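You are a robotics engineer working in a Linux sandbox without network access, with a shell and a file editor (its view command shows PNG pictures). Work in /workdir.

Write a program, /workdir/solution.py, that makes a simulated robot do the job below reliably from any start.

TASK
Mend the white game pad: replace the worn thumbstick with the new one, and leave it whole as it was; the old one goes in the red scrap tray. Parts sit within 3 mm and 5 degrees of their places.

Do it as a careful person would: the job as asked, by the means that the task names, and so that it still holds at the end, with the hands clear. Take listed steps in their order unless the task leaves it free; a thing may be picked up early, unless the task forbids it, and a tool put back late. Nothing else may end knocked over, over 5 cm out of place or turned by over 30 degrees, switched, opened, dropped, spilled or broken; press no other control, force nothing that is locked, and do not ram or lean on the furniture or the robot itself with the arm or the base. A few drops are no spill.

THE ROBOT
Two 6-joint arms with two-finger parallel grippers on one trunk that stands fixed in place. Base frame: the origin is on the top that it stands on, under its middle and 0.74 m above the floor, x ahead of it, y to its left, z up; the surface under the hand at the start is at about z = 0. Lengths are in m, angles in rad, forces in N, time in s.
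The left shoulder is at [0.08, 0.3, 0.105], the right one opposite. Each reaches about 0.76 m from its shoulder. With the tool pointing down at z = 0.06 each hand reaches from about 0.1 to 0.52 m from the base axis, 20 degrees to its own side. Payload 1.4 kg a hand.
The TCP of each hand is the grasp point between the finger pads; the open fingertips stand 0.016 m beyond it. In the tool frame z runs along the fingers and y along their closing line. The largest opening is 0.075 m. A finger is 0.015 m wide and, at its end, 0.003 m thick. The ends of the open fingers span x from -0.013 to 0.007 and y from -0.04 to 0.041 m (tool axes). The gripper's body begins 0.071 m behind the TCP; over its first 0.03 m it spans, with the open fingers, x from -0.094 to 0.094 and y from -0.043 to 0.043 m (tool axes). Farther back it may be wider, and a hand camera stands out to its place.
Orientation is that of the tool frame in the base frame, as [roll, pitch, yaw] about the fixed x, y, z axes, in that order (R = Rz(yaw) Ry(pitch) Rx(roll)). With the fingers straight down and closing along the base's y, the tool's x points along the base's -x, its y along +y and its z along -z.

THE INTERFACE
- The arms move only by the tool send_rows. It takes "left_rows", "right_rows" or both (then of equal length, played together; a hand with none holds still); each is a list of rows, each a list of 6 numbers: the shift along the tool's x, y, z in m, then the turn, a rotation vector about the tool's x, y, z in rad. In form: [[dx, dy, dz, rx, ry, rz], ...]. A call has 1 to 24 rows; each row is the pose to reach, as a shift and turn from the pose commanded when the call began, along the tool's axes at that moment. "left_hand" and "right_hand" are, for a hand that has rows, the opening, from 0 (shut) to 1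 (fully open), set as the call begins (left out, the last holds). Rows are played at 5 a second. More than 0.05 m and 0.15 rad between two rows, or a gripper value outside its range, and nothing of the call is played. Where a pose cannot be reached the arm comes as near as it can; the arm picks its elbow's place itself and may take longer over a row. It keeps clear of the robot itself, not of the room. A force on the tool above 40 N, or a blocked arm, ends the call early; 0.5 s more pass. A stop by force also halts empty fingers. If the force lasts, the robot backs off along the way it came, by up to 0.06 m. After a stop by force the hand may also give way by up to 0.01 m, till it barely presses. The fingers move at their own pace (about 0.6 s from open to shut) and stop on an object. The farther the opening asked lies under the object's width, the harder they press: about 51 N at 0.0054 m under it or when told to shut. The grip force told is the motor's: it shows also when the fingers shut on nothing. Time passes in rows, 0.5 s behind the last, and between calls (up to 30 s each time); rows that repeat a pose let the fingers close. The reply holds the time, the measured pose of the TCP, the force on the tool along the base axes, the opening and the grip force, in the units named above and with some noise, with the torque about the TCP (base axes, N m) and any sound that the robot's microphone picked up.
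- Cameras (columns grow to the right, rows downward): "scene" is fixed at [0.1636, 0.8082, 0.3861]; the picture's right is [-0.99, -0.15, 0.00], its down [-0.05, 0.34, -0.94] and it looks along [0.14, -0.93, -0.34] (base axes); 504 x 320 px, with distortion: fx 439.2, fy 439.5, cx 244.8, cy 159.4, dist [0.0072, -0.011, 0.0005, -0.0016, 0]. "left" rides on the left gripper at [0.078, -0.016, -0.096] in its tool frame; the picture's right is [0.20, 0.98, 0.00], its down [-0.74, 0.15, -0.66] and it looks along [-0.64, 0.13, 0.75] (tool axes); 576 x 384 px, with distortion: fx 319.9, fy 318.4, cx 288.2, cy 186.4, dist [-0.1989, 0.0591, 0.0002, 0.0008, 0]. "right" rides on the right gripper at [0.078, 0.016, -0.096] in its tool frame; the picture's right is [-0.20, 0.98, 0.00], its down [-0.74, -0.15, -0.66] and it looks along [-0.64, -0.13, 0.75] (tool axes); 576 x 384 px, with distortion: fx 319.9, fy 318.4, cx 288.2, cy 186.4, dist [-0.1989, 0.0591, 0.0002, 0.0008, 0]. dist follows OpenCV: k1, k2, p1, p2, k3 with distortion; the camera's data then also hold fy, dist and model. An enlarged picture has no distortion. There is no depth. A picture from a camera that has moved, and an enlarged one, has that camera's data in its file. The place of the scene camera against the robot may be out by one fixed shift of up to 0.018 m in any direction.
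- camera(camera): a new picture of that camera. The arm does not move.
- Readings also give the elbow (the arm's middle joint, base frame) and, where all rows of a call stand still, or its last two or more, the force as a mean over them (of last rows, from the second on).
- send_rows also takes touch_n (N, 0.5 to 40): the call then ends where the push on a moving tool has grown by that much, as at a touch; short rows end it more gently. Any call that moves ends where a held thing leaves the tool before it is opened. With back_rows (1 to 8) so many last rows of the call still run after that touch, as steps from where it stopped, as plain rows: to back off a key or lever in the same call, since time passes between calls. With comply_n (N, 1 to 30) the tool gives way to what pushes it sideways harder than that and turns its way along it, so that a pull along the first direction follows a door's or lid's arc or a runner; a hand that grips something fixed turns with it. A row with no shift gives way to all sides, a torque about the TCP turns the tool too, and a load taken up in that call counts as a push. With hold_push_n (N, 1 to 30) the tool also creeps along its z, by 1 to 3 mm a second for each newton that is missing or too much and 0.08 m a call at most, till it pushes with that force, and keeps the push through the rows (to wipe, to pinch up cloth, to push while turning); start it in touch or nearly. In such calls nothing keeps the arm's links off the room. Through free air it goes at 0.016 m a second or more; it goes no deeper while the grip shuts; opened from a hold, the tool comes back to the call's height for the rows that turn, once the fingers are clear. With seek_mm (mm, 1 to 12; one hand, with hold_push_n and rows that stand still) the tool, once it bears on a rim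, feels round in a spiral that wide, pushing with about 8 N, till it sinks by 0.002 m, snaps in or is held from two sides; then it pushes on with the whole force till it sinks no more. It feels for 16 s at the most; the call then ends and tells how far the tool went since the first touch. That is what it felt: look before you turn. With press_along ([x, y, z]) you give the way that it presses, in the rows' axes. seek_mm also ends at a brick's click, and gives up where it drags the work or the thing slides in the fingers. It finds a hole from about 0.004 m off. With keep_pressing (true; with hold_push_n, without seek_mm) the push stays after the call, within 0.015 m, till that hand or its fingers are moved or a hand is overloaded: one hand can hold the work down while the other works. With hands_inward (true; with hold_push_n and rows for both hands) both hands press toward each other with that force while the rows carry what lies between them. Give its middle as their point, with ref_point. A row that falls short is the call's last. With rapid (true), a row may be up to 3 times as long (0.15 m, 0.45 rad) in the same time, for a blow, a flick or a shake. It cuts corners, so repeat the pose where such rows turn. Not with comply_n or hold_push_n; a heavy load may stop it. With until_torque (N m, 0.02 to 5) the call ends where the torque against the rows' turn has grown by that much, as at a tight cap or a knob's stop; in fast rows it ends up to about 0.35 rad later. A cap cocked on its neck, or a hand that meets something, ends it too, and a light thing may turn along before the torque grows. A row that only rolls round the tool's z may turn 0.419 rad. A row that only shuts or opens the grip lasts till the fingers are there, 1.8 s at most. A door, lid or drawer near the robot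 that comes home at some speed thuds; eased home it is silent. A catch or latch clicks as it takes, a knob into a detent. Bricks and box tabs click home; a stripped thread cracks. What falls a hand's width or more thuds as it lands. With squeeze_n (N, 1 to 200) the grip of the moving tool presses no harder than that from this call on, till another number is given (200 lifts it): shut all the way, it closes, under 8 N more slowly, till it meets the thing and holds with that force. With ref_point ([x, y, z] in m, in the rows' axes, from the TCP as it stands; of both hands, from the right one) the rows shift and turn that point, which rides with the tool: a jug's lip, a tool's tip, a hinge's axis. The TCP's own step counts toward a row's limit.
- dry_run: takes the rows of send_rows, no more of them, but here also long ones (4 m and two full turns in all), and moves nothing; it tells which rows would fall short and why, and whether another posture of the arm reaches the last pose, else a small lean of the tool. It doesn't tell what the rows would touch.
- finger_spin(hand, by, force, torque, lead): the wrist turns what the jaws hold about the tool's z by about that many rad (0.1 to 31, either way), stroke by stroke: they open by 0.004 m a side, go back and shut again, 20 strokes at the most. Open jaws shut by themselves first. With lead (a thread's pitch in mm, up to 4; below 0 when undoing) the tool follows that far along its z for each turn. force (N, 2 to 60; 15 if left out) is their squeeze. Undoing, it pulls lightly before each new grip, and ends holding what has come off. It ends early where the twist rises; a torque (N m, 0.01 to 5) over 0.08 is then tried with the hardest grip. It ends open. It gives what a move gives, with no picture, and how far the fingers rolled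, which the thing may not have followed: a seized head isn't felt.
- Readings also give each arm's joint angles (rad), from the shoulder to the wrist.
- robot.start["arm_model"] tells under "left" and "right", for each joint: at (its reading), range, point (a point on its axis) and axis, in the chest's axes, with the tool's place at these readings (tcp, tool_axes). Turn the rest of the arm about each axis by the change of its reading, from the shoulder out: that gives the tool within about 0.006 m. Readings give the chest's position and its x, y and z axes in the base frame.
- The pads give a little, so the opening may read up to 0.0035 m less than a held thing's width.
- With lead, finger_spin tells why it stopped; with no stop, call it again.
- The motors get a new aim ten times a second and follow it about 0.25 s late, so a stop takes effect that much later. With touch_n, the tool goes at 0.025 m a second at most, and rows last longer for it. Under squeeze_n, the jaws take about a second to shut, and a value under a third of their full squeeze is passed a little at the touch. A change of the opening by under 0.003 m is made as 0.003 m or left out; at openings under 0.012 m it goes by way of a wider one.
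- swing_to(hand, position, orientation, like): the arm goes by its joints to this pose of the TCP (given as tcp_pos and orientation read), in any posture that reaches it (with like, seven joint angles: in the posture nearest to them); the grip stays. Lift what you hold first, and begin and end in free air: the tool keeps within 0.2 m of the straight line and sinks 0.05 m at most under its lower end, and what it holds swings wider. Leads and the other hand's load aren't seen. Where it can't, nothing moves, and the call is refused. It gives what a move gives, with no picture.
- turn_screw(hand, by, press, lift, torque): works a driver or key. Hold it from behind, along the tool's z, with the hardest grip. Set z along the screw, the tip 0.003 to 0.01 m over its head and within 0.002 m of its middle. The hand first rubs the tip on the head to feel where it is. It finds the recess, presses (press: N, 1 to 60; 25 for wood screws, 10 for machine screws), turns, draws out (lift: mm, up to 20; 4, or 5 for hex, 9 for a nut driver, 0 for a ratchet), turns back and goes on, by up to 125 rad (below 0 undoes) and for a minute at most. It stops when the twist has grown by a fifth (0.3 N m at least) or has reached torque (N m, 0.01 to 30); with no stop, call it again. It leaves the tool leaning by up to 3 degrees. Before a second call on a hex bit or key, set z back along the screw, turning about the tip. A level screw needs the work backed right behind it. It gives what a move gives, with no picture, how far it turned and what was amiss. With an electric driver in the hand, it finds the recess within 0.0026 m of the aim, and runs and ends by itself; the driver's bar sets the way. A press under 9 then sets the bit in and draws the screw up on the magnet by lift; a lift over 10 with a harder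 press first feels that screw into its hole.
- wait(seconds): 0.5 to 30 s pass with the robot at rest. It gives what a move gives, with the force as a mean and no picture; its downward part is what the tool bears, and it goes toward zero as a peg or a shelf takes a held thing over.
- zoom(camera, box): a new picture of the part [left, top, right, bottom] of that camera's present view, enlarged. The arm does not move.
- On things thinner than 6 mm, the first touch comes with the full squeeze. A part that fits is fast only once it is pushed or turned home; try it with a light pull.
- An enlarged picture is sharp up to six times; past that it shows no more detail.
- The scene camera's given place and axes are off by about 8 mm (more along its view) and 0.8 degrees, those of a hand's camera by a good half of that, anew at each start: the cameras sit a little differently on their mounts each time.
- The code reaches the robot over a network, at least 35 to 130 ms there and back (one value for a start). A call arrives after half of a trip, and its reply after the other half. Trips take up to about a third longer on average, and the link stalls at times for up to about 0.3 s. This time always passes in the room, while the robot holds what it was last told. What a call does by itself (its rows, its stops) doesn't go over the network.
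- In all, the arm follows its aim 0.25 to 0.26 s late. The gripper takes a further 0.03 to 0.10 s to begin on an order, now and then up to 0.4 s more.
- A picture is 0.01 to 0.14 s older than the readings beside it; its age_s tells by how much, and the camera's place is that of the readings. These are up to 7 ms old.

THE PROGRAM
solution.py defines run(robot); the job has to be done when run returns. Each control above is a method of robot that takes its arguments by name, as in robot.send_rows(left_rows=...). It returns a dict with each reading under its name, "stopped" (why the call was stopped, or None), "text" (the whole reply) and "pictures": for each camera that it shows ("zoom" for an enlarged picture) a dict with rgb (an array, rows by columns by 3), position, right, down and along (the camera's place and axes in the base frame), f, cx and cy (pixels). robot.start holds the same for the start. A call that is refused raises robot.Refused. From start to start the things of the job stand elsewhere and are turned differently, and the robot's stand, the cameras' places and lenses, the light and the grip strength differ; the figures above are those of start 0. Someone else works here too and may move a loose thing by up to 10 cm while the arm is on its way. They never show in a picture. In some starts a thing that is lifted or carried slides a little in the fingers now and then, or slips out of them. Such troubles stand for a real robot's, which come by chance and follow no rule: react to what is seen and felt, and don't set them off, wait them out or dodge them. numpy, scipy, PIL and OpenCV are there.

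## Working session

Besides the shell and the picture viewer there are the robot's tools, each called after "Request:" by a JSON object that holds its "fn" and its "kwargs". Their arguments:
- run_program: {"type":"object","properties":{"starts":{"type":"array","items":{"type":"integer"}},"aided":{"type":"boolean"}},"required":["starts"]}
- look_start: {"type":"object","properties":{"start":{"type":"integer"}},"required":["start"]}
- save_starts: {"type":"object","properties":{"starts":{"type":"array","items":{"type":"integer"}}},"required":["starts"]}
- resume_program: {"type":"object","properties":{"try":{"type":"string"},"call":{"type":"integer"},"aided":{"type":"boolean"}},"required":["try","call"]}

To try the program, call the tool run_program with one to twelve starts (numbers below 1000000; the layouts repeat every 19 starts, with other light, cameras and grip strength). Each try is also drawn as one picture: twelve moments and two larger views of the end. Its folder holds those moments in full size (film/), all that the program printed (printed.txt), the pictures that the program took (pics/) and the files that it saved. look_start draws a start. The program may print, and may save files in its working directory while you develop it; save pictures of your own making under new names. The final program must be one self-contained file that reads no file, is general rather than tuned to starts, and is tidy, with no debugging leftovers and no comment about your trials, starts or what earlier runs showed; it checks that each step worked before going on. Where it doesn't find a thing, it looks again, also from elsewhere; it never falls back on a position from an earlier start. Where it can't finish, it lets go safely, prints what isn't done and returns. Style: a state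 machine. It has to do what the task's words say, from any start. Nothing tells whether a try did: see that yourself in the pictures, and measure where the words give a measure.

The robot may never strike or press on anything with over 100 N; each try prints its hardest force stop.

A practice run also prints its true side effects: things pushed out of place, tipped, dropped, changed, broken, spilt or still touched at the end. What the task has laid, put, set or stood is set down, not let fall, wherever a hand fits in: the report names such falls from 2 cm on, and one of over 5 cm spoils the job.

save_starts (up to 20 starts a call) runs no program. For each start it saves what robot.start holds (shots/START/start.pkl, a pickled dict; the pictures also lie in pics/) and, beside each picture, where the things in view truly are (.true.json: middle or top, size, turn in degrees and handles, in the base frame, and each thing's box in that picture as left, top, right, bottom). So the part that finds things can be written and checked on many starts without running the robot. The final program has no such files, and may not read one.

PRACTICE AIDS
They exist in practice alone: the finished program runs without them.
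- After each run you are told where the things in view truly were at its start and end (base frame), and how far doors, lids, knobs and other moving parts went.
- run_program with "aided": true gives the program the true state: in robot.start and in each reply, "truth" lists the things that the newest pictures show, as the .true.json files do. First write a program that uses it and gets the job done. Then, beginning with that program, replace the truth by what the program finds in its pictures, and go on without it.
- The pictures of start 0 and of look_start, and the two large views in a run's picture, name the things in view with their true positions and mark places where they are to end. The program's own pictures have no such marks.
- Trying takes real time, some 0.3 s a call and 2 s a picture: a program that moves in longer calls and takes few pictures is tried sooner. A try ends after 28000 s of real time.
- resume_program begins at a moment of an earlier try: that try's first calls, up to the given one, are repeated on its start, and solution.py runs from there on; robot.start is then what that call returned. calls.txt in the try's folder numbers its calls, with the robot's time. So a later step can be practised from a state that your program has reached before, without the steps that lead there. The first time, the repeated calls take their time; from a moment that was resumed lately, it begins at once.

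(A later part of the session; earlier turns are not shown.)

```bash
cd /workdir; cat src/a_geom.py src/b_shape.py src/d_view.py
```

```text
import functools
import itertools

import cv2
import numpy as np
from scipy.spatial import ConvexHull
from scipy.spatial.transform import Rotation

# --------------------------------------------------------------------------
# Geometry.  Lengths are in mm, angles in rad, poses are 4 x 4 matrices.
# --------------------------------------------------------------------------
PI = np.pi
DEG = PI / 180
UP = np.array([0.0, 0.0, 1.0])


def rot(vector):
    return cv2.Rodrigues(np.asarray(vector, float))[0]


def rotvec(matrix):
    return Rotation.from_matrix(matrix[:3, :3]).as_rotvec()


def pose(position=(0, 0, 0), rotation=None):
    result = np.eye(4)
    result[:3, 3] = position
    if rotation is not None:
        result[:3, :3] = rotation
    return result


def flat(x, y, z, yaw=0.0):
    return pose((x, y, z), rot((0, 0, yaw)))


def pointing_down(position, yaw=0.0):
    """The tool straight down; at yaw 0 its camera stands on the side of -x."""
    return pose(position, rot((0, 0, yaw)) @ np.diag([-1.0, 1.0, -1.0]))


def inv(frame):
    return pose(-frame[:3, :3].T @ frame[:3, 3], frame[:3, :3].T)


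def apply(frame, points):
    return np.asarray(points, float) @ frame[:3, :3].T + frame[:3, 3]


def twist(frame):
    return np.r_[frame[:3, 3], rotvec(frame)]


def from_twist(values):
    return pose(values[:3], rot(values[3:6]))


def shifted(frame, shift):
    return pose(frame[:3, 3] + shift, frame[:3, :3])


def unit(vectors):
    vectors = np.asarray(vectors, float)
    return vectors / np.maximum(np.linalg.norm(vectors, axis=-1, keepdims=True), 1e-9)


def wrap(angle, period=2 * PI):
    return (angle + period / 2) % period - period / 2


def yaw_of(frame):
    return np.arctan2(frame[1, 0] - frame[0, 1], frame[0, 0] + frame[1, 1])


def tilt_of(frame):
    return np.arccos(np.clip(frame[2, 2], -1, 1))


def lean_of(tool):
    return PI - tilt_of(tool)


def attitudes(most_turn, most_tilt, step):
    """Rotations about a step apart: turned about the upright, and then tilted, by up to so much."""
    turns = np.linspace(-most_turn, most_turn, 2 * int(most_turn / step + 0.5) + 1)
    return [rot(tilt * np.array([np.cos(way), np.sin(way), 0])) @ rot(turn * UP)
            for tilt in np.linspace(0, most_tilt, int(most_tilt / step + 0.5) + 1)
            for way in np.linspace(0, 2 * PI, int(2 * PI * np.sin(tilt) / step) + 1, endpoint=False)
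            for turn in turns]


def levelled(frame, z=0.0):
    return flat(frame[0, 3], frame[1, 3], z, yaw_of(frame))


def between(start, end, share):
    turn = rotvec(end[:3, :3] @ start[:3, :3].T)
    return pose(start[:3, 3] + share * (end[:3, 3] - start[:3, 3]), rot(share * turn) @ start[:3, :3])


def distance(start, end):
    """How far two poses are apart: (mm, rad)."""
    step = twist(inv(start) @ end)
    return np.linalg.norm(step[:3]), np.linalg.norm(step[3:])


def spread(*deviations):
    return np.diag(np.array(deviations, float) ** 2)


# --------------------------------------------------------------------------
# Edge models: outlines are lofted into solids whose contours can be drawn
# for any point of view.
# --------------------------------------------------------------------------
ANY, DARK, LIGHT, TEAL, YELLOW, BLUE, ORANGE, GREEN, RED = range(9)


def circle(radius, x=0.0, y=0.0, count=40):
    angles = np.arange(count) * 2 * PI / count
    normals = np.c_[np.cos(angles), np.sin(angles)]
    return normals * radius + (x, y), normals


def polygon(corners, radii, step=1.5):
    """Points and outward normals of a counter-clockwise polygon with round corners."""
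    corners = np.asarray(corners, float)
    arcs = []
    for i, radius in enumerate(np.broadcast_to(radii, len(corners))):
        before = unit(corners[i] - corners[i - 1])
        after = unit(corners[(i + 1) % len(corners)] - corners[i])
        turn = np.arctan2(before[0] * after[1] - before[1] * after[0], before @ after)
        count = int(abs(turn) / 0.25) + 2
        angles = np.arctan2(-before[0], before[1]) + np.linspace(0, turn, count)
        normals = np.c_[np.cos(angles), np.sin(angles)]
        first = corners[i] - before * radius * np.tan(abs(turn) / 2)
        arcs.append((first + np.sign(turn) * radius * (normals - normals[0]), normals))
    points, normals = [], []
    for (arc, arc_normals), (following, _) in zip(arcs, arcs[1:] + arcs[:1]):
        count = int(np.linalg.norm(following[0] - arc[-1]) / step + 0.37) + 2
        side = np.linspace(arc[-1], following[0], count)[1:-1]
        points += [arc, side]
        normals += [arc_normals, np.tile(arc_normals[-1], (len(side), 1))]
    return np.vstack(points), np.vstack(normals)


def oblong(width, depth, radius=0.05, x=0.0, y=0.0, step=1.5):
    corners = np.array([(1, -1), (1, 1), (-1, 1), (-1, -1)]) * (width / 2, depth / 2)
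    return polygon(corners + (x, y), radius, step)


def hole(outline):
    return outline[0][::-1], -outline[1][::-1]


def wall(low, high, top=0.0, bottom=0.0):
    """Profile (inset, height) of an upright wall with rounded ends."""
    quarter = np.linspace(0, PI / 2, 6)
    start = [(bottom * (1 - np.sin(a)), low + bottom * (1 - np.cos(a))) for a in quarter]
    end = [(top * (1 - np.cos(a)), high - top * (1 - np.sin(a))) for a in quarter]
    return (start if bottom else start[:1]) + (end if top else end[:1])


class Shape:
    """Candidate contour pieces of a rigid thing, and the blocks that hide what is behind."""

    # Columns of `edges`: middle, direction, both face normals, outward direction,
    # length, look as an outline, look as a crease (-1: none).
    def __init__(self):
        self.edges = np.zeros((0, 18))
        self.blocks = []

    def add(self, start, end, first, second, out, look, crease):
        start, end, first, second, out = (
            np.reshape(a, (-1, 3)) for a in np.broadcast_arrays(start, end, first, second, out))
        length = np.linalg.norm(end - start, axis=1)
        rows = np.c_[(start + end) / 2, unit(end - start), first, second, unit(out), length,
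                     np.full(len(start), look), np.full(len(start), crease)]
        self.edges = np.vstack([self.edges, rows[length > 0.25]])

    def loft(self, outline, profile, look, crease=-1, foot=True, solid=True):
        points, normals = outline
        profile = np.asarray(profile, float)
        grid = np.array([np.c_[points - normals * inset, np.full(len(points), z)]
                         for inset, z in profile])
        sides = unit(normals + np.roll(normals, -1, 0))
        slopes = unit(np.vstack([(-1, 0), np.diff(profile, axis=0), (1, 0)]))
        faces = np.array([np.c_[sides * rise, np.full(len(sides), run)] for run, rise in slopes])
        for j, ring in enumerate(grid):
            sharp = slopes[j] @ slopes[j + 1] < 0.85
            kind = (look if j == 0 and foot else crease if j else -1) if sharp else -1
            self.add(ring, np.roll(ring, -1, 0), faces[j], faces[j + 1],
                      faces[j] + faces[j + 1], look, kind)
            if j:
                previous = np.roll(faces[j], 1, 0)
                bent = np.sum(previous * faces[j], 1) < 0.99999
                count = int(np.linalg.norm(profile[j] - profile[j - 1]) / 1.5 + 0.37) + 2
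                line = np.linspace(grid[j - 1][bent], ring[bent], count)
                self.add(line[:-1], line[1:], previous[bent], faces[j][bent],
                          previous[bent] + faces[j][bent], look, -1)
        if solid:
            self.block(outline, profile[0, 1], profile[-1, 1], shrink=0.3 + 0.5 * profile[-1, 0])

    def paint(self, outline, z, look, frame=np.eye(4)):
        """An edge between two colours on a flat face."""
        points, normals = outline
        ring = apply(frame, np.c_[points, np.full(len(points), z)])
        out = np.c_[normals + np.roll(normals, -1, 0), np.zeros(len(points))] @ frame[:3, :3].T
        self.add(ring, np.roll(ring, -1, 0), frame[:3, 2], frame[:3, 2], out, look, look)

    def block(self, outline, low, high, holes=(), shrink=0.3):
        points = outline[0] - outline[1] * shrink
        corner, far = points.min(0) - 0.5, points.max(0) + 0.5
        mask = np.zeros(np.ceil((far - corner) * 5).astype(int)[::-1] + 1, np.uint8)
        for ring, value in [(points, 1)] + [(h[0] + h[1] * 0.3, 0) for h in holes]:
            cv2.fillPoly(mask, [np.round((ring - corner) * 5).astype(np.int32)], value)
        self.blocks.append((np.eye(4), np.r_[corner, low + 0.15], np.r_[far, high - 0.15], mask))

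    def placed(self, frame, hiding_only=False):
        result = Shape()
        if not hiding_only:
            result.edges = self.edges.copy()
            result.edges[:, :3] = apply(frame, self.edges[:, :3])
            for k in (3, 6, 9, 12):
                result.edges[:, k:k + 3] = self.edges[:, k:k + 3] @ frame[:3, :3].T
        result.blocks = [(b[0] @ inv(frame),) + b[1:] for b in self.blocks]
        return result

    def thinned(self, count):
        """The same shape with only about so many of its contour pieces."""
        result = Shape()
        total = np.cumsum(self.edges[:, 15])
        result.edges = self.edges[np.unique(np.searchsorted(total, np.linspace(0, total[-1], count)[1:-1]))]
        result.blocks = self.blocks
        return result

    def __add__(self, other):
        result = Shape()
        result.edges = np.vstack([self.edges, other.edges])
        result.blocks = self.blocks + other.blocks
        return result

    def hides(self, points, eye):
        """Which of the points cannot be seen from the eye."""
        hidden = np.zeros(len(points), bool)
        for into, low, high, mask in self.blocks:
            start = apply(into, points)
            way = apply(into, eye) - start
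            way[np.abs(way) < 1e-9] = 1e-9
            a, b = (low - start) / way, (high - start) / way
            enter, leave = np.minimum(a, b).max(1).clip(0), np.maximum(a, b).min(1).clip(None, 1)
            hit = np.flatnonzero((leave > enter) & ~hidden)
            along = np.linspace(enter[hit], leave[hit], 14)[..., None]
            cells = np.round((start[hit, :2] + along * way[hit, :2] - low[:2]) * 5).astype(int)
            hidden[hit] = mask[cells[..., 1], cells[..., 0]].any(0)
        return hidden

    def contour(self, eye):
        """Indices and looks of the pieces that show as edges from the eye."""
        ray = unit(eye - self.edges[:, :3])
        first, second = (np.sum(ray * self.edges[:, k:k + 3], 1) for k in (6, 9))
        outline = (first > 0) != (second > 0)
        crease = (np.minimum(first, second) > 0.06) & (self.edges[:, 17] >= 0)
        index = np.flatnonzero(outline | crease)
        index = index[~self.hides(self.edges[index, :3], eye)]
        return index, np.where(outline, self.edges[:, 16], self.edges[:, 17])[index].astype(int)


# --------------------------------------------------------------------------
# Pictures, and fitting edge models to them.
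# --------------------------------------------------------------------------
# How the colour changes from outside to inside of an edge, by look (R, G, B).
CONTRASTS = np.array([(0, 0, 0), (-.33, -.34, -.33), (.33, .34, .33), (-.9, .7, .6), (.6, .5, -1.),
                      (-1., -.2, .7), (.9, -.45, -.75), (-.5, .1, -.5), (1., -.7, -.5)])


class View:
    """An enlarged (so undistorted) picture with its camera's pose in some frame."""

    def __init__(self, picture, camera, cover=()):
        self.rgb = picture["rgb"]
        self.image = cv2.GaussianBlur(self.rgb.astype(np.float32), (0, 0), 0.8)
        self.focal = float(picture["f"])
        self.centre = np.array([picture["cx"], picture["cy"]], float) - 0.5
        self.size = np.array(self.rgb.shape[1::-1])
        self.camera = camera
        self.cover = cover  # convex bodies in front, in the camera's frame

    def project(self, local):
        return local[..., :2] / np.maximum(local[..., 2:], 1.0) * self.focal + self.centre

    def pixels(self, points):
        return self.project(apply(inv(self.camera), points))

    def rays(self, pixels):
        pixels = np.asarray(pixels, float)
        local = np.concatenate([(pixels - self.centre) / self.focal, np.ones_like(pixels[..., :1])], -1)
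        return unit(local @ self.camera[:3, :3].T)

    def on_level(self, pixels, z):
        rays = self.rays(pixels)
        return self.camera[:3, 3] + rays * (z - self.camera[2, 3]) / np.minimum(rays[..., 2:], -1e-3)

    def spans(self, local, margin):
        """Which points (camera frame) lie in the picture."""
        pixels = self.project(local)
        return ((pixels > margin) & (pixels < self.size - 1 - margin)).all(1) & (local[:, 2] > 20)

    def shows(self, local):
        """Which points (camera frame) lie in the picture and not behind the fingers."""
        seen = self.spans(local, 4)
        for planes in (body.equations - (0, 0, 0, 1.0) for body in self.cover):
            slope = local @ planes[:, :3].T
            limit = -planes[:, 3] / np.where(np.abs(slope) < 1e-9, 1e-9, slope)
            enter = np.where(slope < 0, limit, 0).max(1)
            leave = np.where(slope >= 0, limit, 1).min(1).clip(None, 1)
            seen &= enter >= leave
        return seen

    def sample(self, pixels, image=None):
        pixels = np.ascontiguousarray(pixels, np.float32)
        return cv2.remap(self.image if image is None else image, pixels, None, cv2.INTER_LINEAR,
                         borderMode=cv2.BORDER_REPLICATE)


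class Trace:
    """The contour of a shape as one view should show it."""

    def __init__(self, view, shape, frame, others=None):
        self.view = view
        eye = view.camera[:3, 3]
        index, looks = shape.contour(apply(inv(frame), eye))
        points = shape.edges[index, :3]
        keep = view.shows(apply(inv(view.camera) @ frame, points))
        if others is not None:
            keep &= ~others.hides(apply(frame, points), eye)
        self.index, self.looks = index[keep], looks[keep]
        self.edges = shape.edges[self.index]
        into = inv(view.camera) @ frame
        points = self.edges[:, :3]
        self.local = apply(into, points)
        self.pixels = self.view.project(self.local)
        along = self.view.project(apply(into, points + 0.1 * self.edges[:, 3:6])) - self.pixels
        out = self.view.project(apply(into, points + 0.1 * self.edges[:, 12:15])) - self.pixels
        normals = unit(along[:, ::-1] * (1, -1))
        self.normals = normals * np.where(np.sum(normals * out, 1) < 0, -1, 1)[:, None]
        self.lengths = np.minimum(np.linalg.norm(along, axis=1) * 10 * self.edges[:, 15], 12)
        # A contour that runs all one way, as of a thing seen edge on, counts for little.
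        least, most = np.linalg.eigvalsh(self.normals.T @ (self.normals * self.lengths[:, None]))
        shown = self.edges[:, 15].sum() / max(shape.edges[index, 15].sum(), 1e-6)
        self.share = shown * min(4 * least / (most + 1e-6), 1)

    def jacobian(self, frame):
        """Change of each piece's place along its normal with a twist in the shape's frame."""
        depth = self.local[:, 2:]
        gradient = np.c_[self.normals, -np.sum(self.normals * self.local[:, :2] / depth, 1)]
        gradient = (gradient * self.view.focal / depth) @ (inv(self.view.camera) @ frame)[:3, :3]
        return np.c_[gradient, np.cross(self.edges[:, :3], gradient)]

    def responses(self, reach):
        """Edge strength across each piece, raw and as a share of the brightness there."""
        steps = np.arange(-reach - 2, reach + 3)
        across = self.pixels[:, None] + self.normals[:, None] * steps[:, None]
        side = self.normals[:, None, ::-1] * (1.3, -1.3)
        colours = sum(self.view.sample(across + k * side) for k in (-1, 0, 1)) / 3
        change = (colours[:, :-2] - colours[:, 2:]) / 2
        raw = np.where((self.looks == ANY)[:, None], np.sqrt(np.mean(change ** 2, 2)),
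                       np.einsum("nkc,nc->nk", change, CONTRASTS[self.looks]))
        shaded = np.isin(self.looks, (ORANGE, BLUE))  # in deep shade these are just dark
        raw[shaded] = np.maximum(raw[shaded], 0.5 * change[shaded] @ CONTRASTS[DARK])
        return raw, raw / (colours[:, 1:-1].mean(2) + 45)

    def measure(self, reach):
        """Offset of the likeliest edge from each piece, and how clear that edge is (0 to 1)."""
        raw, share = self.responses(reach)
        before, middle, after = raw[:, :-2], raw[:, 1:-1], raw[:, 2:]
        steps = np.arange(-reach, reach + 1)
        clear = np.tanh(np.maximum(share[:, 1:-1] - 0.006, 0) / 0.06)
        clear *= (middle >= before) & (middle > after)
        best = np.argmax(clear * np.exp(-0.7 * (steps / reach) ** 2), 1)
        pick = np.arange(len(best)), best
        bend = np.minimum(before[pick] - 2 * middle[pick] + after[pick], -1e-6)
        fine = np.clip((before[pick] - after[pick]) / (2 * bend), -0.5, 0.5)
        return steps[best] + fine, clear[pick]


class Fit:
    """A fitted pose, its covariance, how much of its contour shows, and how well the picture bears that out."""

    def __init__(self, frame, covariance, share=0.0, score=0.0):
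        self.frame, self.covariance, self.share, self.score = frame, covariance, share, score
        self.proof = score * min(share / 0.7, 1)


def best(fits):
    return max(fits, key=lambda fit: fit.score, default=Fit(None, None))


def refine(view, shape, frame, centre, covariance, others=None):
    """Moves a shape's pose onto the edges in a view; the covariance holds it near `centre`."""
    prior = np.linalg.inv(covariance)
    for reach in (10, 7, 5, 3, 3, 2):
        trace = Trace(view, shape, frame, others)
        if len(trace.index) < 12:
            return Fit(frame, covariance)
        offsets, clear = trace.measure(reach)
        slopes, lengths = trace.jacobian(frame), trace.lengths
        drift, step = twist(inv(centre) @ frame), np.zeros(6)
        for scale in (0.6, 0.45, 0.3, 0.3):
            error = (offsets - slopes @ step) / (scale * reach)
            weight = clear * lengths / 12 / (1 + error ** 2) ** 2 / max(0.3 * reach, 1.2) ** 2
            normal = slopes.T @ (slopes * weight[:, None]) + prior
            step = np.linalg.solve(normal, slopes.T @ (offsets * weight) - prior @ drift)
        frame = frame @ from_twist(step)
    support = np.minimum(clear * 2, 1) * np.exp(-((offsets - slopes @ step) / 1.3) ** 2)
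    return Fit(frame, np.linalg.inv(normal), trace.share, support @ lengths / lengths.sum())


def edge_maps(view, shrink):
    """Coarse edge strength along x and y for every look."""
    small = cv2.resize(view.image, None, fx=1 / shrink, fy=1 / shrink, interpolation=cv2.INTER_AREA)
    small = cv2.GaussianBlur(small, (0, 0), 0.7)
    level = small.mean(2, keepdims=True) + 45
    slopes = [cv2.Sobel(small, cv2.CV_32F, *order, scale=-1 / 8) / level for order in ((1, 0), (0, 1))]
    contrasts = np.vstack([CONTRASTS[LIGHT], CONTRASTS[1:]]).astype(np.float32)
    maps = np.stack([s @ contrasts.T for s in slopes], -1)
    strength = np.linalg.norm(maps, axis=-1, keepdims=True) + 1e-6
    free = np.ones(small.shape[:2], np.uint8)
    for body in view.cover:
        cv2.fillConvexPoly(free, cv2.convexHull(np.int32(view.project(body.points) / shrink)), 0)
    return maps / strength * np.tanh(np.maximum(strength - 0.008, 0) / 0.08) * free[..., None, None]


def search(view, shape, frames, reach, others=None, shrink=3, keep=3):
    """Slides each pose across the picture by up to `reach` mm; the best matches first."""
    border = 70
    maps = np.pad(edge_maps(view, shrink), ((border, border + 1), (border, border + 1), (0, 0), (0, 0)))
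    maps = np.ascontiguousarray(maps.transpose(2, 3, 0, 1))
    shape, found = shape.thinned(1600), []
    for frame in frames:
        trace = Trace(view, shape, frame, others)
        if len(trace.index) < 12:
            continue
        pick = np.unique(np.linspace(0, len(trace.index) - 1, 130).astype(int))
        depth = np.median(trace.local[:, 2])
        span = int(np.clip(reach * view.focal / depth / shrink, 1, border))
        u, v = np.round((trace.pixels[pick] + 0.5) / shrink - 0.5).astype(int).T + border - span
        looks, normals = trace.looks[pick], trace.normals[pick].astype(np.float32)
        windows = np.lib.stride_tricks.sliding_window_view(maps, (2 * span + 1,) * 2, (2, 3))[looks, :, v, u]
        match = np.einsum("nk,nkij->nij", normals, windows)
        match = np.where((looks == ANY)[:, None, None], 0.7 * match * match, match * np.abs(match.clip(-0.5)))
        score = match.sum(0) / (len(pick) + 15) * min(trace.share / 0.7, 1)
        v, u = np.unravel_index(np.argmax(score), score.shape)
        slide = np.array([u - span, v - span, 0]) * shrink * depth / view.focal
        found.append((score[v, u], shifted(frame, view.camera[:3, :3] @ slide)))
    return [frame for _, frame in sorted(found, key=lambda item: -item[0])[:keep]]
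```

```bash
cd /workdir; cat src/c_parts.py; cat dev/harness.py dev/common.py dev/mk.sh dev/rs.sh
```

```text
# --------------------------------------------------------------------------
# The parts, each with its origin at the level of its underside.  The pad's
# frame lies on the mat under the face plate: x to the disc, y off the grips.
# --------------------------------------------------------------------------
STICK_PLACES = [(-26, -7), (26, -7)]
POST_PLACES = [(-51, 9), (51, 9)]
LOCK_PLACE = (0, 8)


def body_shape():
    shape = Shape()
    corners, radii = [(34.05, -28.95), (49.6, -80.6), (86.2, -80.3), (67.95, 28.85)], [6.2, 16.5, 16.4, 12]
    outline = polygon(corners + [(-x, y) for x, y in corners[::-1]], radii + radii[::-1], 2.5)
    shape.loft(outline, wall(0, 14, 3.75, 2.7), DARK, foot=False)
    shape.paint(oblong(120, 49, step=2), 14.3, GREEN)
    shape.loft(circle(3.1, *LOCK_PLACE, 24), [(0, 14.3), (0, 30.8), (1.25, 33)], LIGHT)
    for side, stick, post in zip((-1, 1), STICK_PLACES, POST_PLACES):
        shape.block(oblong(28, 38, 13, 62 * side, -56), 14, 26)
        shape.block(oblong(3, 50, 0.1, 62 * side), 14, 21)
        shape.loft(oblong(27.7, 7.2, 1.5, 44 * side, 31.2), wall(1.6, 12.2, 2.6, 2.6), DARK, foot=False)
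        shape.loft(circle(3.62, *post, 24), [(0, 14.3), (0, 43.5), (1.25, 45.4)], LIGHT)
        outer, inner = (oblong(size, size, 0.05, *stick, 1.2) for size in (29.1, 27))
        shape.loft(outer, wall(14.3, 19.6), LIGHT, solid=False)
        shape.loft(hole(inner), wall(14.3, 19.6), LIGHT, crease=LIGHT, foot=False, solid=False)
        shape.block(outer, 14, 19.6, [inner])
    return shape


def plate_shape():
    shape = Shape()
    outline = oblong(131.5, 57.6, 4.8, step=2.5)
    shape.loft(outline, wall(0, 26, 2.5), ANY, solid=False)
    holes = [circle(10.6, *place) for place in STICK_PLACES] + [circle(4.42, *place, 24) for place in POST_PLACES]
    for ring in holes:
        shape.loft(hole(ring), wall(24, 26), LIGHT, crease=LIGHT, foot=False, solid=False)
    shape.block(outline, 24, 26, holes, shrink=2.8)
    shape.block(outline, 0, 24, [oblong(127, 53, 4)], shrink=0.4)
    for x in (-11, 11):
        shape.paint(oblong(9.2, 4.3, 0.3, x, 16.05, 1), 26.3, DARK)
    return shape


def bracket_shape():
    shape = Shape()
    outline = oblong(84, 43.6, y=-2.7, step=2)
    holes = [circle(10, *place) for place in STICK_PLACES] + [circle(3.9, *LOCK_PLACE, 24)]
    for ring in [outline] + [hole(ring) for ring in holes]:
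        shape.loft(ring, wall(6.3, 8), ANY, crease=ANY, foot=False, solid=False)
    shape.block(outline, 6.3, 8, holes)
    for y in (-23.7, 18.3):
        shape.block(oblong(84.6, 2.2, y=y), 0, 7)
    return shape


def cap_shape():
    shape = Shape()
    shape.loft(circle(6.5, count=64), wall(0, 9.2, 0.8), ORANGE)
    return shape


def cap_marks():
    """The groove under its lid and the hole in its underside."""
    shape = Shape()
    points, normals = circle(6.55, count=64)
    ring, out = np.c_[points, np.full(64, 6.7)], np.c_[normals, np.zeros(64)]
    shape.add(ring, np.roll(ring, -1, 0), out, out, -UP, DARK, DARK)
    shape.paint(circle(3.2), 0, DARK, pose(rotation=rot((PI, 0, 0))))
    return shape


def stick_shape(worn):
    shape = Shape()
    shape.loft(oblong(24.2, 24.2, step=1), wall(0, 10.4), ANY, crease=ANY)
    for k in range(4):
        side = pose(rotation=rot((0, 0, k * PI / 2)) @ rot((PI / 2, 0, 0)))
        shape.paint(oblong(13.7, 4.35, y=7.45, step=0.7), 12.1, TEAL, side)
    shape.loft(circle(7.42, count=32), wall(10.4, 11.5), DARK)
    shape.loft(circle(3, count=24), wall(16, 32.1), DARK, foot=False)
    shape.loft(circle(8.47), wall(32.1, 41.05, 1.75), ANY if worn else DARK, foot=False)
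    if not worn:
        shape.paint(circle(6.42), 41.35, TEAL)
        shape.paint(hole(circle(4.5)), 41.35, TEAL)
    return shape


def disc_shape():
    shape = Shape()
    shape.loft(circle(11.8), wall(0, 9.3, 1.6), BLUE)
    for x, y in circle(6.92, count=4)[0]:
        shape.loft(circle(3.78, x, y, 20), wall(9.3, 10.4), YELLOW)
    return shape


def cross_shape():
    shape = Shape()
    arm = [(11.3, -3.75, 0), (11.3, 3.75, 0), (4.5, 3.75, 0), (3.75, 4.5, 0)]
    corners = np.vstack([apply(flat(0, 0, 0, k * PI / 2), arm)[:, :2] for k in range(4)])
    shape.loft(polygon(corners, [0.4, 0.4, 0.05, 0.05] * 4, 1), wall(0, 9.7, 0.4), DARK)
    return shape


def tray_shape():
    shape = Shape()
    outer, inner = oblong(101, 91, 8, step=2.5), oblong(95, 85, 5, step=2.5)
    shape.loft(outer, wall(0, 25, 1.5), RED, solid=False)
    shape.block(outer, 0, 25, [inner], shrink=1.5)
    shape.block(outer, 0, 4)
    return shape


def fingertip_shape(width):
    """Those edges of the open fingers that stand out against the mat, in the tool's frame."""
    shape = Shape()
    for side in (-1, 1):
        mirror = np.array([1, side, 1])
        for start, end, faces, out, count in (
                ((6.25, 3.35, 13.3), (6.28, 5.3, 2.2), ((1, 0, 0), (-1, 0, 0)), (0, 1, 0), 12),
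                ((6.5, 1.25, 16), (6.5, 2.35, 16), ((1, 0, 0), (-1, 0, 0)), (0, 0, 1), 4),
                ((3.9, 0, 16), (-3.7, 0, 16), ((0, -1, 0), (0, 0, 1)), (0, -1, 0.2), 8),
                ((-7.5, 0, 13.4), (-26.6, 0.27, -8.7), ((0, -1, 0), (-1, 0, 0)), (0, -1, 0), 12)):
            line = (np.linspace(start, end, count + 1) + (0, width / 2, 0)) * mirror
            shape.add(line[:-1], line[1:], faces[0] * mirror, faces[1] * mirror, out * mirror, DARK, -1)
    return shape


# Corners (x, y outwards from the inner face, z) of convex bodies that hold one finger and its rail.
FINGER_BODIES = [
    [(x, y, z) for z, xs, thick in ((16, (6.5, -5.5), 3), (0, (6.5, -19.5), 5.7), (-12, (10, -30), 8))
     for x in xs for y in (0, thick)],
    [(x, y, z) for z, xs, thick in ((-5, (8, -24), 6.5), (-60, (24, -70), 25)) for x in xs for y in (0, thick)],
    [(x, y, z) for x in (12, -94) for y in (-40, 30) for z in (-60, -90)]]
FINGER_LENGTH = 16.0  # from the TCP to the fingertips


@functools.lru_cache(64)
def hand_points(opening):
    """Points all over the fingers and the front of the gripper's body, in the tool's frame."""
    rears = {0: -6, 2: -8, 5: -10, 9: -14, 14: -18, 20: -24, 28: -32, 38: -45, 48: -60, 56: -77, 63: -94}
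    fingers = [(x, side * (opening / 2 + y), FINGER_LENGTH - back) for back, rear in rears.items()
               for x in np.linspace(rear, 7 + 0.2 * max(back - 16, 0), 7)
               for y in np.linspace(0, 3.3 + 0.17 * back + 0.16 * max(back - 21, 0), 3) for side in (-1, 1)]
    return np.array(fingers + list(itertools.product(np.linspace(-94, 94, 13), (-43, -21, 0, 21, 43), (-71,))))


class Part:
    """A thing of the job: how it looks, how it is held, and how it goes onto the pad."""

    def __init__(self, name, shape, folds, grip=(0, 0, 0), yaw=0.0, width=0, opening=75, waist=4.8, deeper=0.0,
                 seat=None, entries=(), hold=None, push_yaw=0.0, spot=None, marks=Shape()):
        self.name, self.shape = name, shape
        self.marked = shape + marks  # with faint edges that tell which way up it lies
        self.folds = folds  # how often it looks the same in one turn
        self.grasp = pointing_down(grip, yaw)  # the tool in the part's frame
        self.width, self.opening = width, opening
        self.waist = waist  # height of the middle of the faces that are gripped
        self.deeper = deeper  # the fingers reach this much farther down where it is on its seat
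        self.seat = seat  # its pose in the pad's frame
        self.entries = entries  # heights over the seat: where it meets a post or socket, and where it is past that
        self.hold = hold  # push fits only: where the pad is held down while it is pulled off
        self.push_yaw = push_yaw  # push fits only: how the hand is turned to press it home
        self.spot = spot  # where it is best laid aside
        self.low, self.high = shape.edges[:, :3].min(0) * (1, 1, 0), shape.edges[:, :3].max(0)
        self.middle, self.long = (self.low + self.high) / 2, self.high[0] > 30

    def corners(self, margin=0.0):
        return np.array(list(itertools.product(*zip(self.low - margin, self.high + margin))))

    def lowest(self, frame):
        """The height of its lowest point in a pose."""
        points = self.corners() if self.long else self.shape.edges[:, :3]
        return apply(frame, points)[:, 2].min()

    def plan(self, z=0.0):
        """Points all over its plan."""
        xs, ys = (np.linspace(a, b, int((b - a) / 15) + 2) for a, b in zip(self.low[:2], self.high[:2]))
        return np.array(list(itertools.product(xs, ys, (z,))))

    def footprint(self):
        """Its plan, and where the open fingers stand beside it."""
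        fingers = [(x, side * (self.opening / 2 + 8), self.grasp[2, 3]) for x in (-15, 5) for side in (-1, 1)]
        return np.vstack([self.plan(), apply(self.grasp, fingers)])

    def gaps(self, frame, points):
        """Level distances of points from this part where it stands or lies."""
        into = inv(levelled(frame))
        corners, local = apply(into @ frame, self.corners())[:, :2], apply(into, points)[:, :2]
        return np.linalg.norm(np.maximum(corners.min(0) - local, local - corners.max(0)).clip(0), axis=1)

    def pinches(self):
        """Each pair of faces that the fingers can take it by: a pose between them, y across, and their distance."""
        if not self.long:
            yaws = np.arange(0, 360, 90 if self is CROSS else 15) * DEG
            return [(pointing_down((0, 0, self.waist), yaw), self.width) for yaw in yaws]
        pinches = [(pointing_down((x * self.high[0], self.middle[1], self.waist)), self.width)
                   for x in np.linspace(-0.8, 0.8, 9)]
        pinches += [(pose((0, y, self.middle[2]), rot((PI / 2, 0, 0))), self.high[2])
                    for y in (self.low[1] + 4, self.high[1] - 4)]
        return [(pinch @ flat(0, 0, 0, yaw), width) for pinch, width in pinches for yaw in (0, PI)]


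# Where a fingertip holds the pad down (x, y, z), and how far its hand then leans away.
ON_PLATE, ON_GRIP = (0, -19, 40, 55 * DEG), (-62, -55, 31, 46 * DEG)
CROSS = Part("direction cross", cross_shape(), 4, (-2.5, 0, 18.5), width=22.2, opening=36,
             seat=flat(*POST_PLACES[0], 40), entries=[(5.4, 1.5)], hold=ON_PLATE, spot=(255, 185))
DISC = Part("button disc", disc_shape(), 4, (0, 0, 18.5), width=22.7, opening=38,
            seat=flat(*POST_PLACES[1], 40), entries=[(5.4, 1.5)], hold=ON_PLATE, spot=(275, 245))
PLATE = Part("face plate", plate_shape(), 1, (0, 0, 24), width=57.3, waist=16,
             seat=flat(0, 0, 14), entries=[(17.1, 13), (7.4, 3)], hold=ON_GRIP,
             push_yaw=PI / 2, spot=(380, 190))
CAP = Part("lock cap", cap_shape(), 24, (0, 1, 18.5), PI / 2, width=12, opening=25,
           seat=flat(*LOCK_PLACE, 27), entries=[(6, 1.3)], hold=ON_GRIP,
           push_yaw=PI / 2, spot=(280, 305), marks=cap_marks())
BRACKET = Part("stick bracket", bracket_shape(), 1, (0, -2.7, 16.7), width=43, opening=58, waist=4, deeper=3,
               seat=flat(0, 0, 19), entries=[(29.8, 21.5), (7.7, 2.8)], spot=(385, 295))
WORN, SOUND, NEW = (
    Part(name, stick_shape(name.startswith("worn")), 4, (0, 0, 46), width=15.8, opening=32, waist=36.5,
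         entries=[(5.6, 3)], spot=spot)
    for name, spot in (("worn thumbstick", (265, -10)), ("sound thumbstick", (250, 130)),
                       ("new thumbstick", (230, -50))))
PAD = Part("game pad", body_shape(), 1, (0, 0, 21), width=57.5, waist=10)
PAD.high[2] = 56
TRAY = Part("scrap tray", tray_shape(), 2)


# ---------------- development harness (not part of the final program) ----------------
import os
PARTS={p.name:p for p in (CROSS,DISC,PLATE,CAP,BRACKET,WORN,SOUND,NEW,PAD,TRAY)}
REC=[];LOG=open('log.txt','w')
def log(*a): print(*a,file=LOG,flush=True)
class Counted:
    def __init__(s,r): s.r=r;s.n=0;s.start=r.start;s.Refused=r.Refused;s.last=r.start;s.truth=r.start.get('truth')
    def __getattr__(s,k):
        f=getattr(s.r,k)
        def g(**kw):
            s.n+=1;r=f(**kw)
            if 'time' in r: s.last=r
            if 'truth' in r: s.truth=r['truth']
            h=[x for x in r['text'].split('\n') if x.startswith('heard') or 'reach' in x]
            if h or r.get('stopped'): log('     call',s.n,k,h,r.get('stopped'))
            return r
        return g
class Pk(pickle.Pickler):
    def persistent_id(s,o):
        if isinstance(o,Part): return ('part',o.name)
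        if isinstance(o,Arm): return ('arm',o.side)
class Up(pickle.Unpickler):
    def persistent_load(s,i): return PARTS[i[1]] if i[0]=='part' else getattr(s.m,i[1])
def save(m,state):
    n=m.left.robot.n
    arms={a.side:{k:(v.__dict__ if k=='chain' else v) for k,v in a.__dict__.items() if k not in('robot','listener')} for a in (m.left,m.right)}
    with open('ck.pkl','ab') as f: Pk(f).dump((n,state,arms,m.__dict__))
def load(robot,run,call):
    m=Mender.__new__(Mender);m.left=Arm.__new__(Arm);m.right=Arm.__new__(Arm);m.left.side='left';m.right.side='right';got=None
    f=open(f'/workdir/runs/{run}/ck.pkl','rb')
    while got is None:
        u=Up(f);u.m=m;c=u.load()
        if c[0]==call: got=c
    n,state,arms,d=got;m.__dict__.update(dict(askew=set(),states=0,**(dict(width=d['steps'][0][0].width,opening=d['steps'][0][0].opening))));m.__dict__.update(d);robot.n=n
    for a in (m.left,m.right):
        a.__dict__.update(arms[a.side]);a.robot=robot;a.listener=m.listen;a.chain=Chain.__new__(Chain);a.chain.__dict__.update(arms[a.side]['chain'])
    return m,state
def wrap_(cls,name,after=None,before=None):
    f=getattr(cls,name)
    def g(s,*a,**k):
        if before: before(s,*a,**k)
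        r=f(s,*a,**k)
        if after: after(s,r,*a,**k)
        return r
    setattr(cls,name,g)
T0=time.time()
for _n in [n for n in dir(Mender) if n.startswith('state_')]:
    def _b(s,_n=_n):
        save(s,_n[6:]);log('[%d] %s'%(s.left.robot.n,_n[6:].upper()),(s.part.name,s.goal) if s.steps else '','t=%.0f real=%.0f'%(s.left.robot.last['time'],time.time()-T0))
    wrap_(Mender,_n,before=_b)
def _pic(s,v,*a,**k):
    v.rec=dict(n=s.robot.n,side=s.side,jpg=cv2.imencode('.jpg',v.rgb,[1,97])[1],v={k:([b.points for b in x] if k=='cover' else x) for k,x in v.__dict__.items() if k not in('rgb','image')},tool=s.tool,mount=s.mount,width=s.width,fits=[],truth=s.robot.truth)
    REC.append(v.rec)
wrap_(Arm,'picture',_pic)
def _match(s,fit,view,part,guess,*a):
    view.rec['fits'].append(dict(part=part.name,frame=fit.frame,guess=guess,score=fit.score,fitted=[p.name for p in s.fitted],carried=s.carried and s.carried.name,in_hand=s.in_hand,places={p.name:f for p,f in s.places.items()},seats={p.name:f for p,f in s.seats.items()}))
    log('   #%d'%view.rec['n'],view.rec['side'][0],part.name.split()[-1],'%.2f'%fit.score,'len %d'%(100*fit.share),'d',tw(inv(guess)@fit.frame).round(1))
wrap_(Bench,'match',_match)
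wrap_(Arm,'calibrate',lambda s,f:log('   calib #%d'%s.robot.n,s.side,'%.2f'%LASTBEST[0].score,tw(LASTBEST[0].frame).round(1)))
LASTBEST=[None];_best=best
def best(f):
    LASTBEST[0]=_best(f);return LASTBEST[0]
def _go(s,r,*t,**k):
    d=s.tool[:3,3]-t[-1][:3,3]
    GO.append((s.robot.n,s.side,d,t[-1][:3,3],s.sag,s.friction))
    if np.abs(d).max()>6: log('   go',s.side,d.round(1))
GO=[];PL=[]
wrap_(Arm,'go',_go)
wrap_(Arm,'follow',lambda s,r,path,*a:PL.append((s.robot.n,s.side,len(path),r,s.aim,s.joints,path[-1]-s.links)))
def _cg(s,r): log('   INHAND',s.carried.name.split()[-1],'%.2f'%LASTFIT[0].score,tw(inv(s._ih)@s.in_hand).round(1))
wrap_(Bench,'check_grip',_cg,lambda s:setattr(s,'_ih',s.in_hand))
LASTFIT=[None];_refine=refine
def refine(*a,**k):
    LASTFIT[0]=_refine(*a,**k);return LASTFIT[0]
def _F(s): return np.array(s.robot.last[s.side+'_contact_force'])
wrap_(Arm,'land',lambda s,r,links,*a,**k:log('   land',tw(inv(s.chain.forward(links))@s.tool).round(1),'lead',((s.sag-np.sign(RUN_UP)*s.friction)*1000).round()))
wrap_(Arm,'dip',lambda s,r,d:log('   dip',round(d,1),'z %.1f'%s.tool[2,3],_F(s)),lambda s,d:log('   from z %.1f'%s.tool[2,3]))
wrap_(Arm,'strain',lambda s,r,l,f:log('   strain',s.side,np.round(f[-1],1),tw(inv(s.chain.forward(l))@s.tool).round(1),_F(s)))
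wrap_(Arm,'grip',lambda s,r,*a:log('   grip',a,'w %.1f'%s.width))
wrap_(Mender,'measure',lambda s,r:log('   MEASURE',tw(s.carried_off_seat()).round(1)))
wrap_(Bench,'off_seat',lambda s,r,arm,p:log('   OFF',p.name,(r*(1,1,57.3)).round(1)))
wrap_(Mender,'state_plan_pinch',lambda s,r:log('   pinch',s.arm.side,'part',fl(s.places[s.part]).round(1),'grasp',s.grasp[:3,3].round(1),'lean %.0f %.0f'%(lean_of(s.places[s.part]@s.grasp)/DEG,lean_of(s.grasp)/DEG),s.width,s.opening))
wrap_(Mender,'state_unload',lambda s,r:log('   unload to',fl(s.target).round(1),r))
def _po(s,r,view,part,*a):
    for f in r[:1]: view.rec['fits'].append(dict(part=part.name,frame=f.frame,guess=f.frame,score=f.score,fitted=[p.name for p in s.fitted],carried=None,in_hand=s.in_hand,places={p.name:f for p,f in s.places.items()},seats={p.name:f for p,f in s.seats.items()}))
    log('   PORE #%d'%view.rec['n'],*['%.2f %s'%(f.proof,fl(f.frame).round(1)) for f in r[:3]])
wrap_(Bench,"trace_askew",lambda s,r,part,g,*a:log("   ASKEW #%d %.2f"%(s.left.robot.n,r.proof),fl(r.frame).round(1),"d",tw(inv(g)@r.frame).round(1)))
wrap_(Bench,'pore_over',_po)
wrap_(Mender,'state_plan',lambda s,r:r in('find','steady') and log('   way',s.arm.side,fl(s.place_of(s.part)).round(),'->',fl(s.target).round(),s.last_leg))
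_print=print
def print(*a,**k):
    _print(*a,**k)
    if 'file' not in k: _print('PRINT',*a,file=LOG,flush=True)
def run(robot):
    robot=Counted(robot)
    try:
        if 'RESUME' in globals():
            def when(r): return next(float(l.split()[1]) for l in open(f'/workdir/runs/{r[0]}/calls.txt') if l.split()[0]==str(r[1]))
            r=min(RESUME,key=lambda r:abs(when(r)-robot.start['time']));log('resumed',r)
            m,state=load(robot,*r)
            if 'main' in globals(): main(m,state)
            else: m.run(state)
        elif 'main' in globals(): main(robot)
        else: Mender(robot).run()
    finally: pickle.dump(REC,open('rec.pkl','wb'));pickle.dump((GO,PL),open('go.pkl','wb'))
import pickle,time
np.set_printoptions(precision=2,suppress=True,linewidth=200)
COL=[(255,0,255),(255,0,0),(0,255,0),(255,128,0),(0,0,255),(255,255,0),(0,255,255),(255,255,255),(0,255,255)]
def draw(view,items,k=1):
    im=cv2.resize(view.rgb,None,fx=k,fy=k,interpolation=cv2.INTER_CUBIC)
    for it in items:
        t=Trace(view,*it)
        for p,l in zip(t.pixels,t.looks): cv2.circle(im,tuple(int(x) for x in np.round(((p+0.5)*k-0.5)*16)),int(8*k) if k>1 else 10,COL[l],-1,cv2.LINE_AA,4)
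    return im
def grid(ims,out,cols=3):
    h=max(i.shape[0] for i in ims);w=max(i.shape[1] for i in ims)
    W=np.zeros((h*((len(ims)+cols-1)//cols),w*min(cols,len(ims)),3),np.uint8)
    for i,m in enumerate(ims): W[h*(i//cols):h*(i//cols)+m.shape[0],w*(i%cols):w*(i%cols)+m.shape[1]]=m
    cv2.imwrite(out,W[...,::-1])
def truth(r,name):
    t=r['truth']
    if isinstance(t,dict): t=t['things']
    return [x for x in t if x['name']==name and 'centre' in x]
def tw(F): return twist(F)*[1,1,1,57.3,57.3,57.3]
def fl(F): return np.r_[F[:3,3],yaw_of(F)/DEG,tilt_of(F)/DEG]
#!/bin/bash
# usage: dev/mk.sh [exp.py...]   -> solution.py = src + common + harness + exp
cd /workdir; cat src/[a-z]_*.py dev/common.py dev/harness.py "$@" > solution.py; python3 -m py_compile solution.py
#!/bin/bash
# usage: dev/rs.sh RUN:call [RUN:call ...] [exp.py]   (the one whose time matches is resumed)
cd /workdir; L=""; X=""
for a in "$@"; do if [[ $a == *.py ]]; then X="$X $a"; else L="$L('${a%%:*}',${a##*:}),"; fi; done
echo "RESUME=[$L]" > dev/resume_.py; dev/mk.sh dev/resume_.py $X
```

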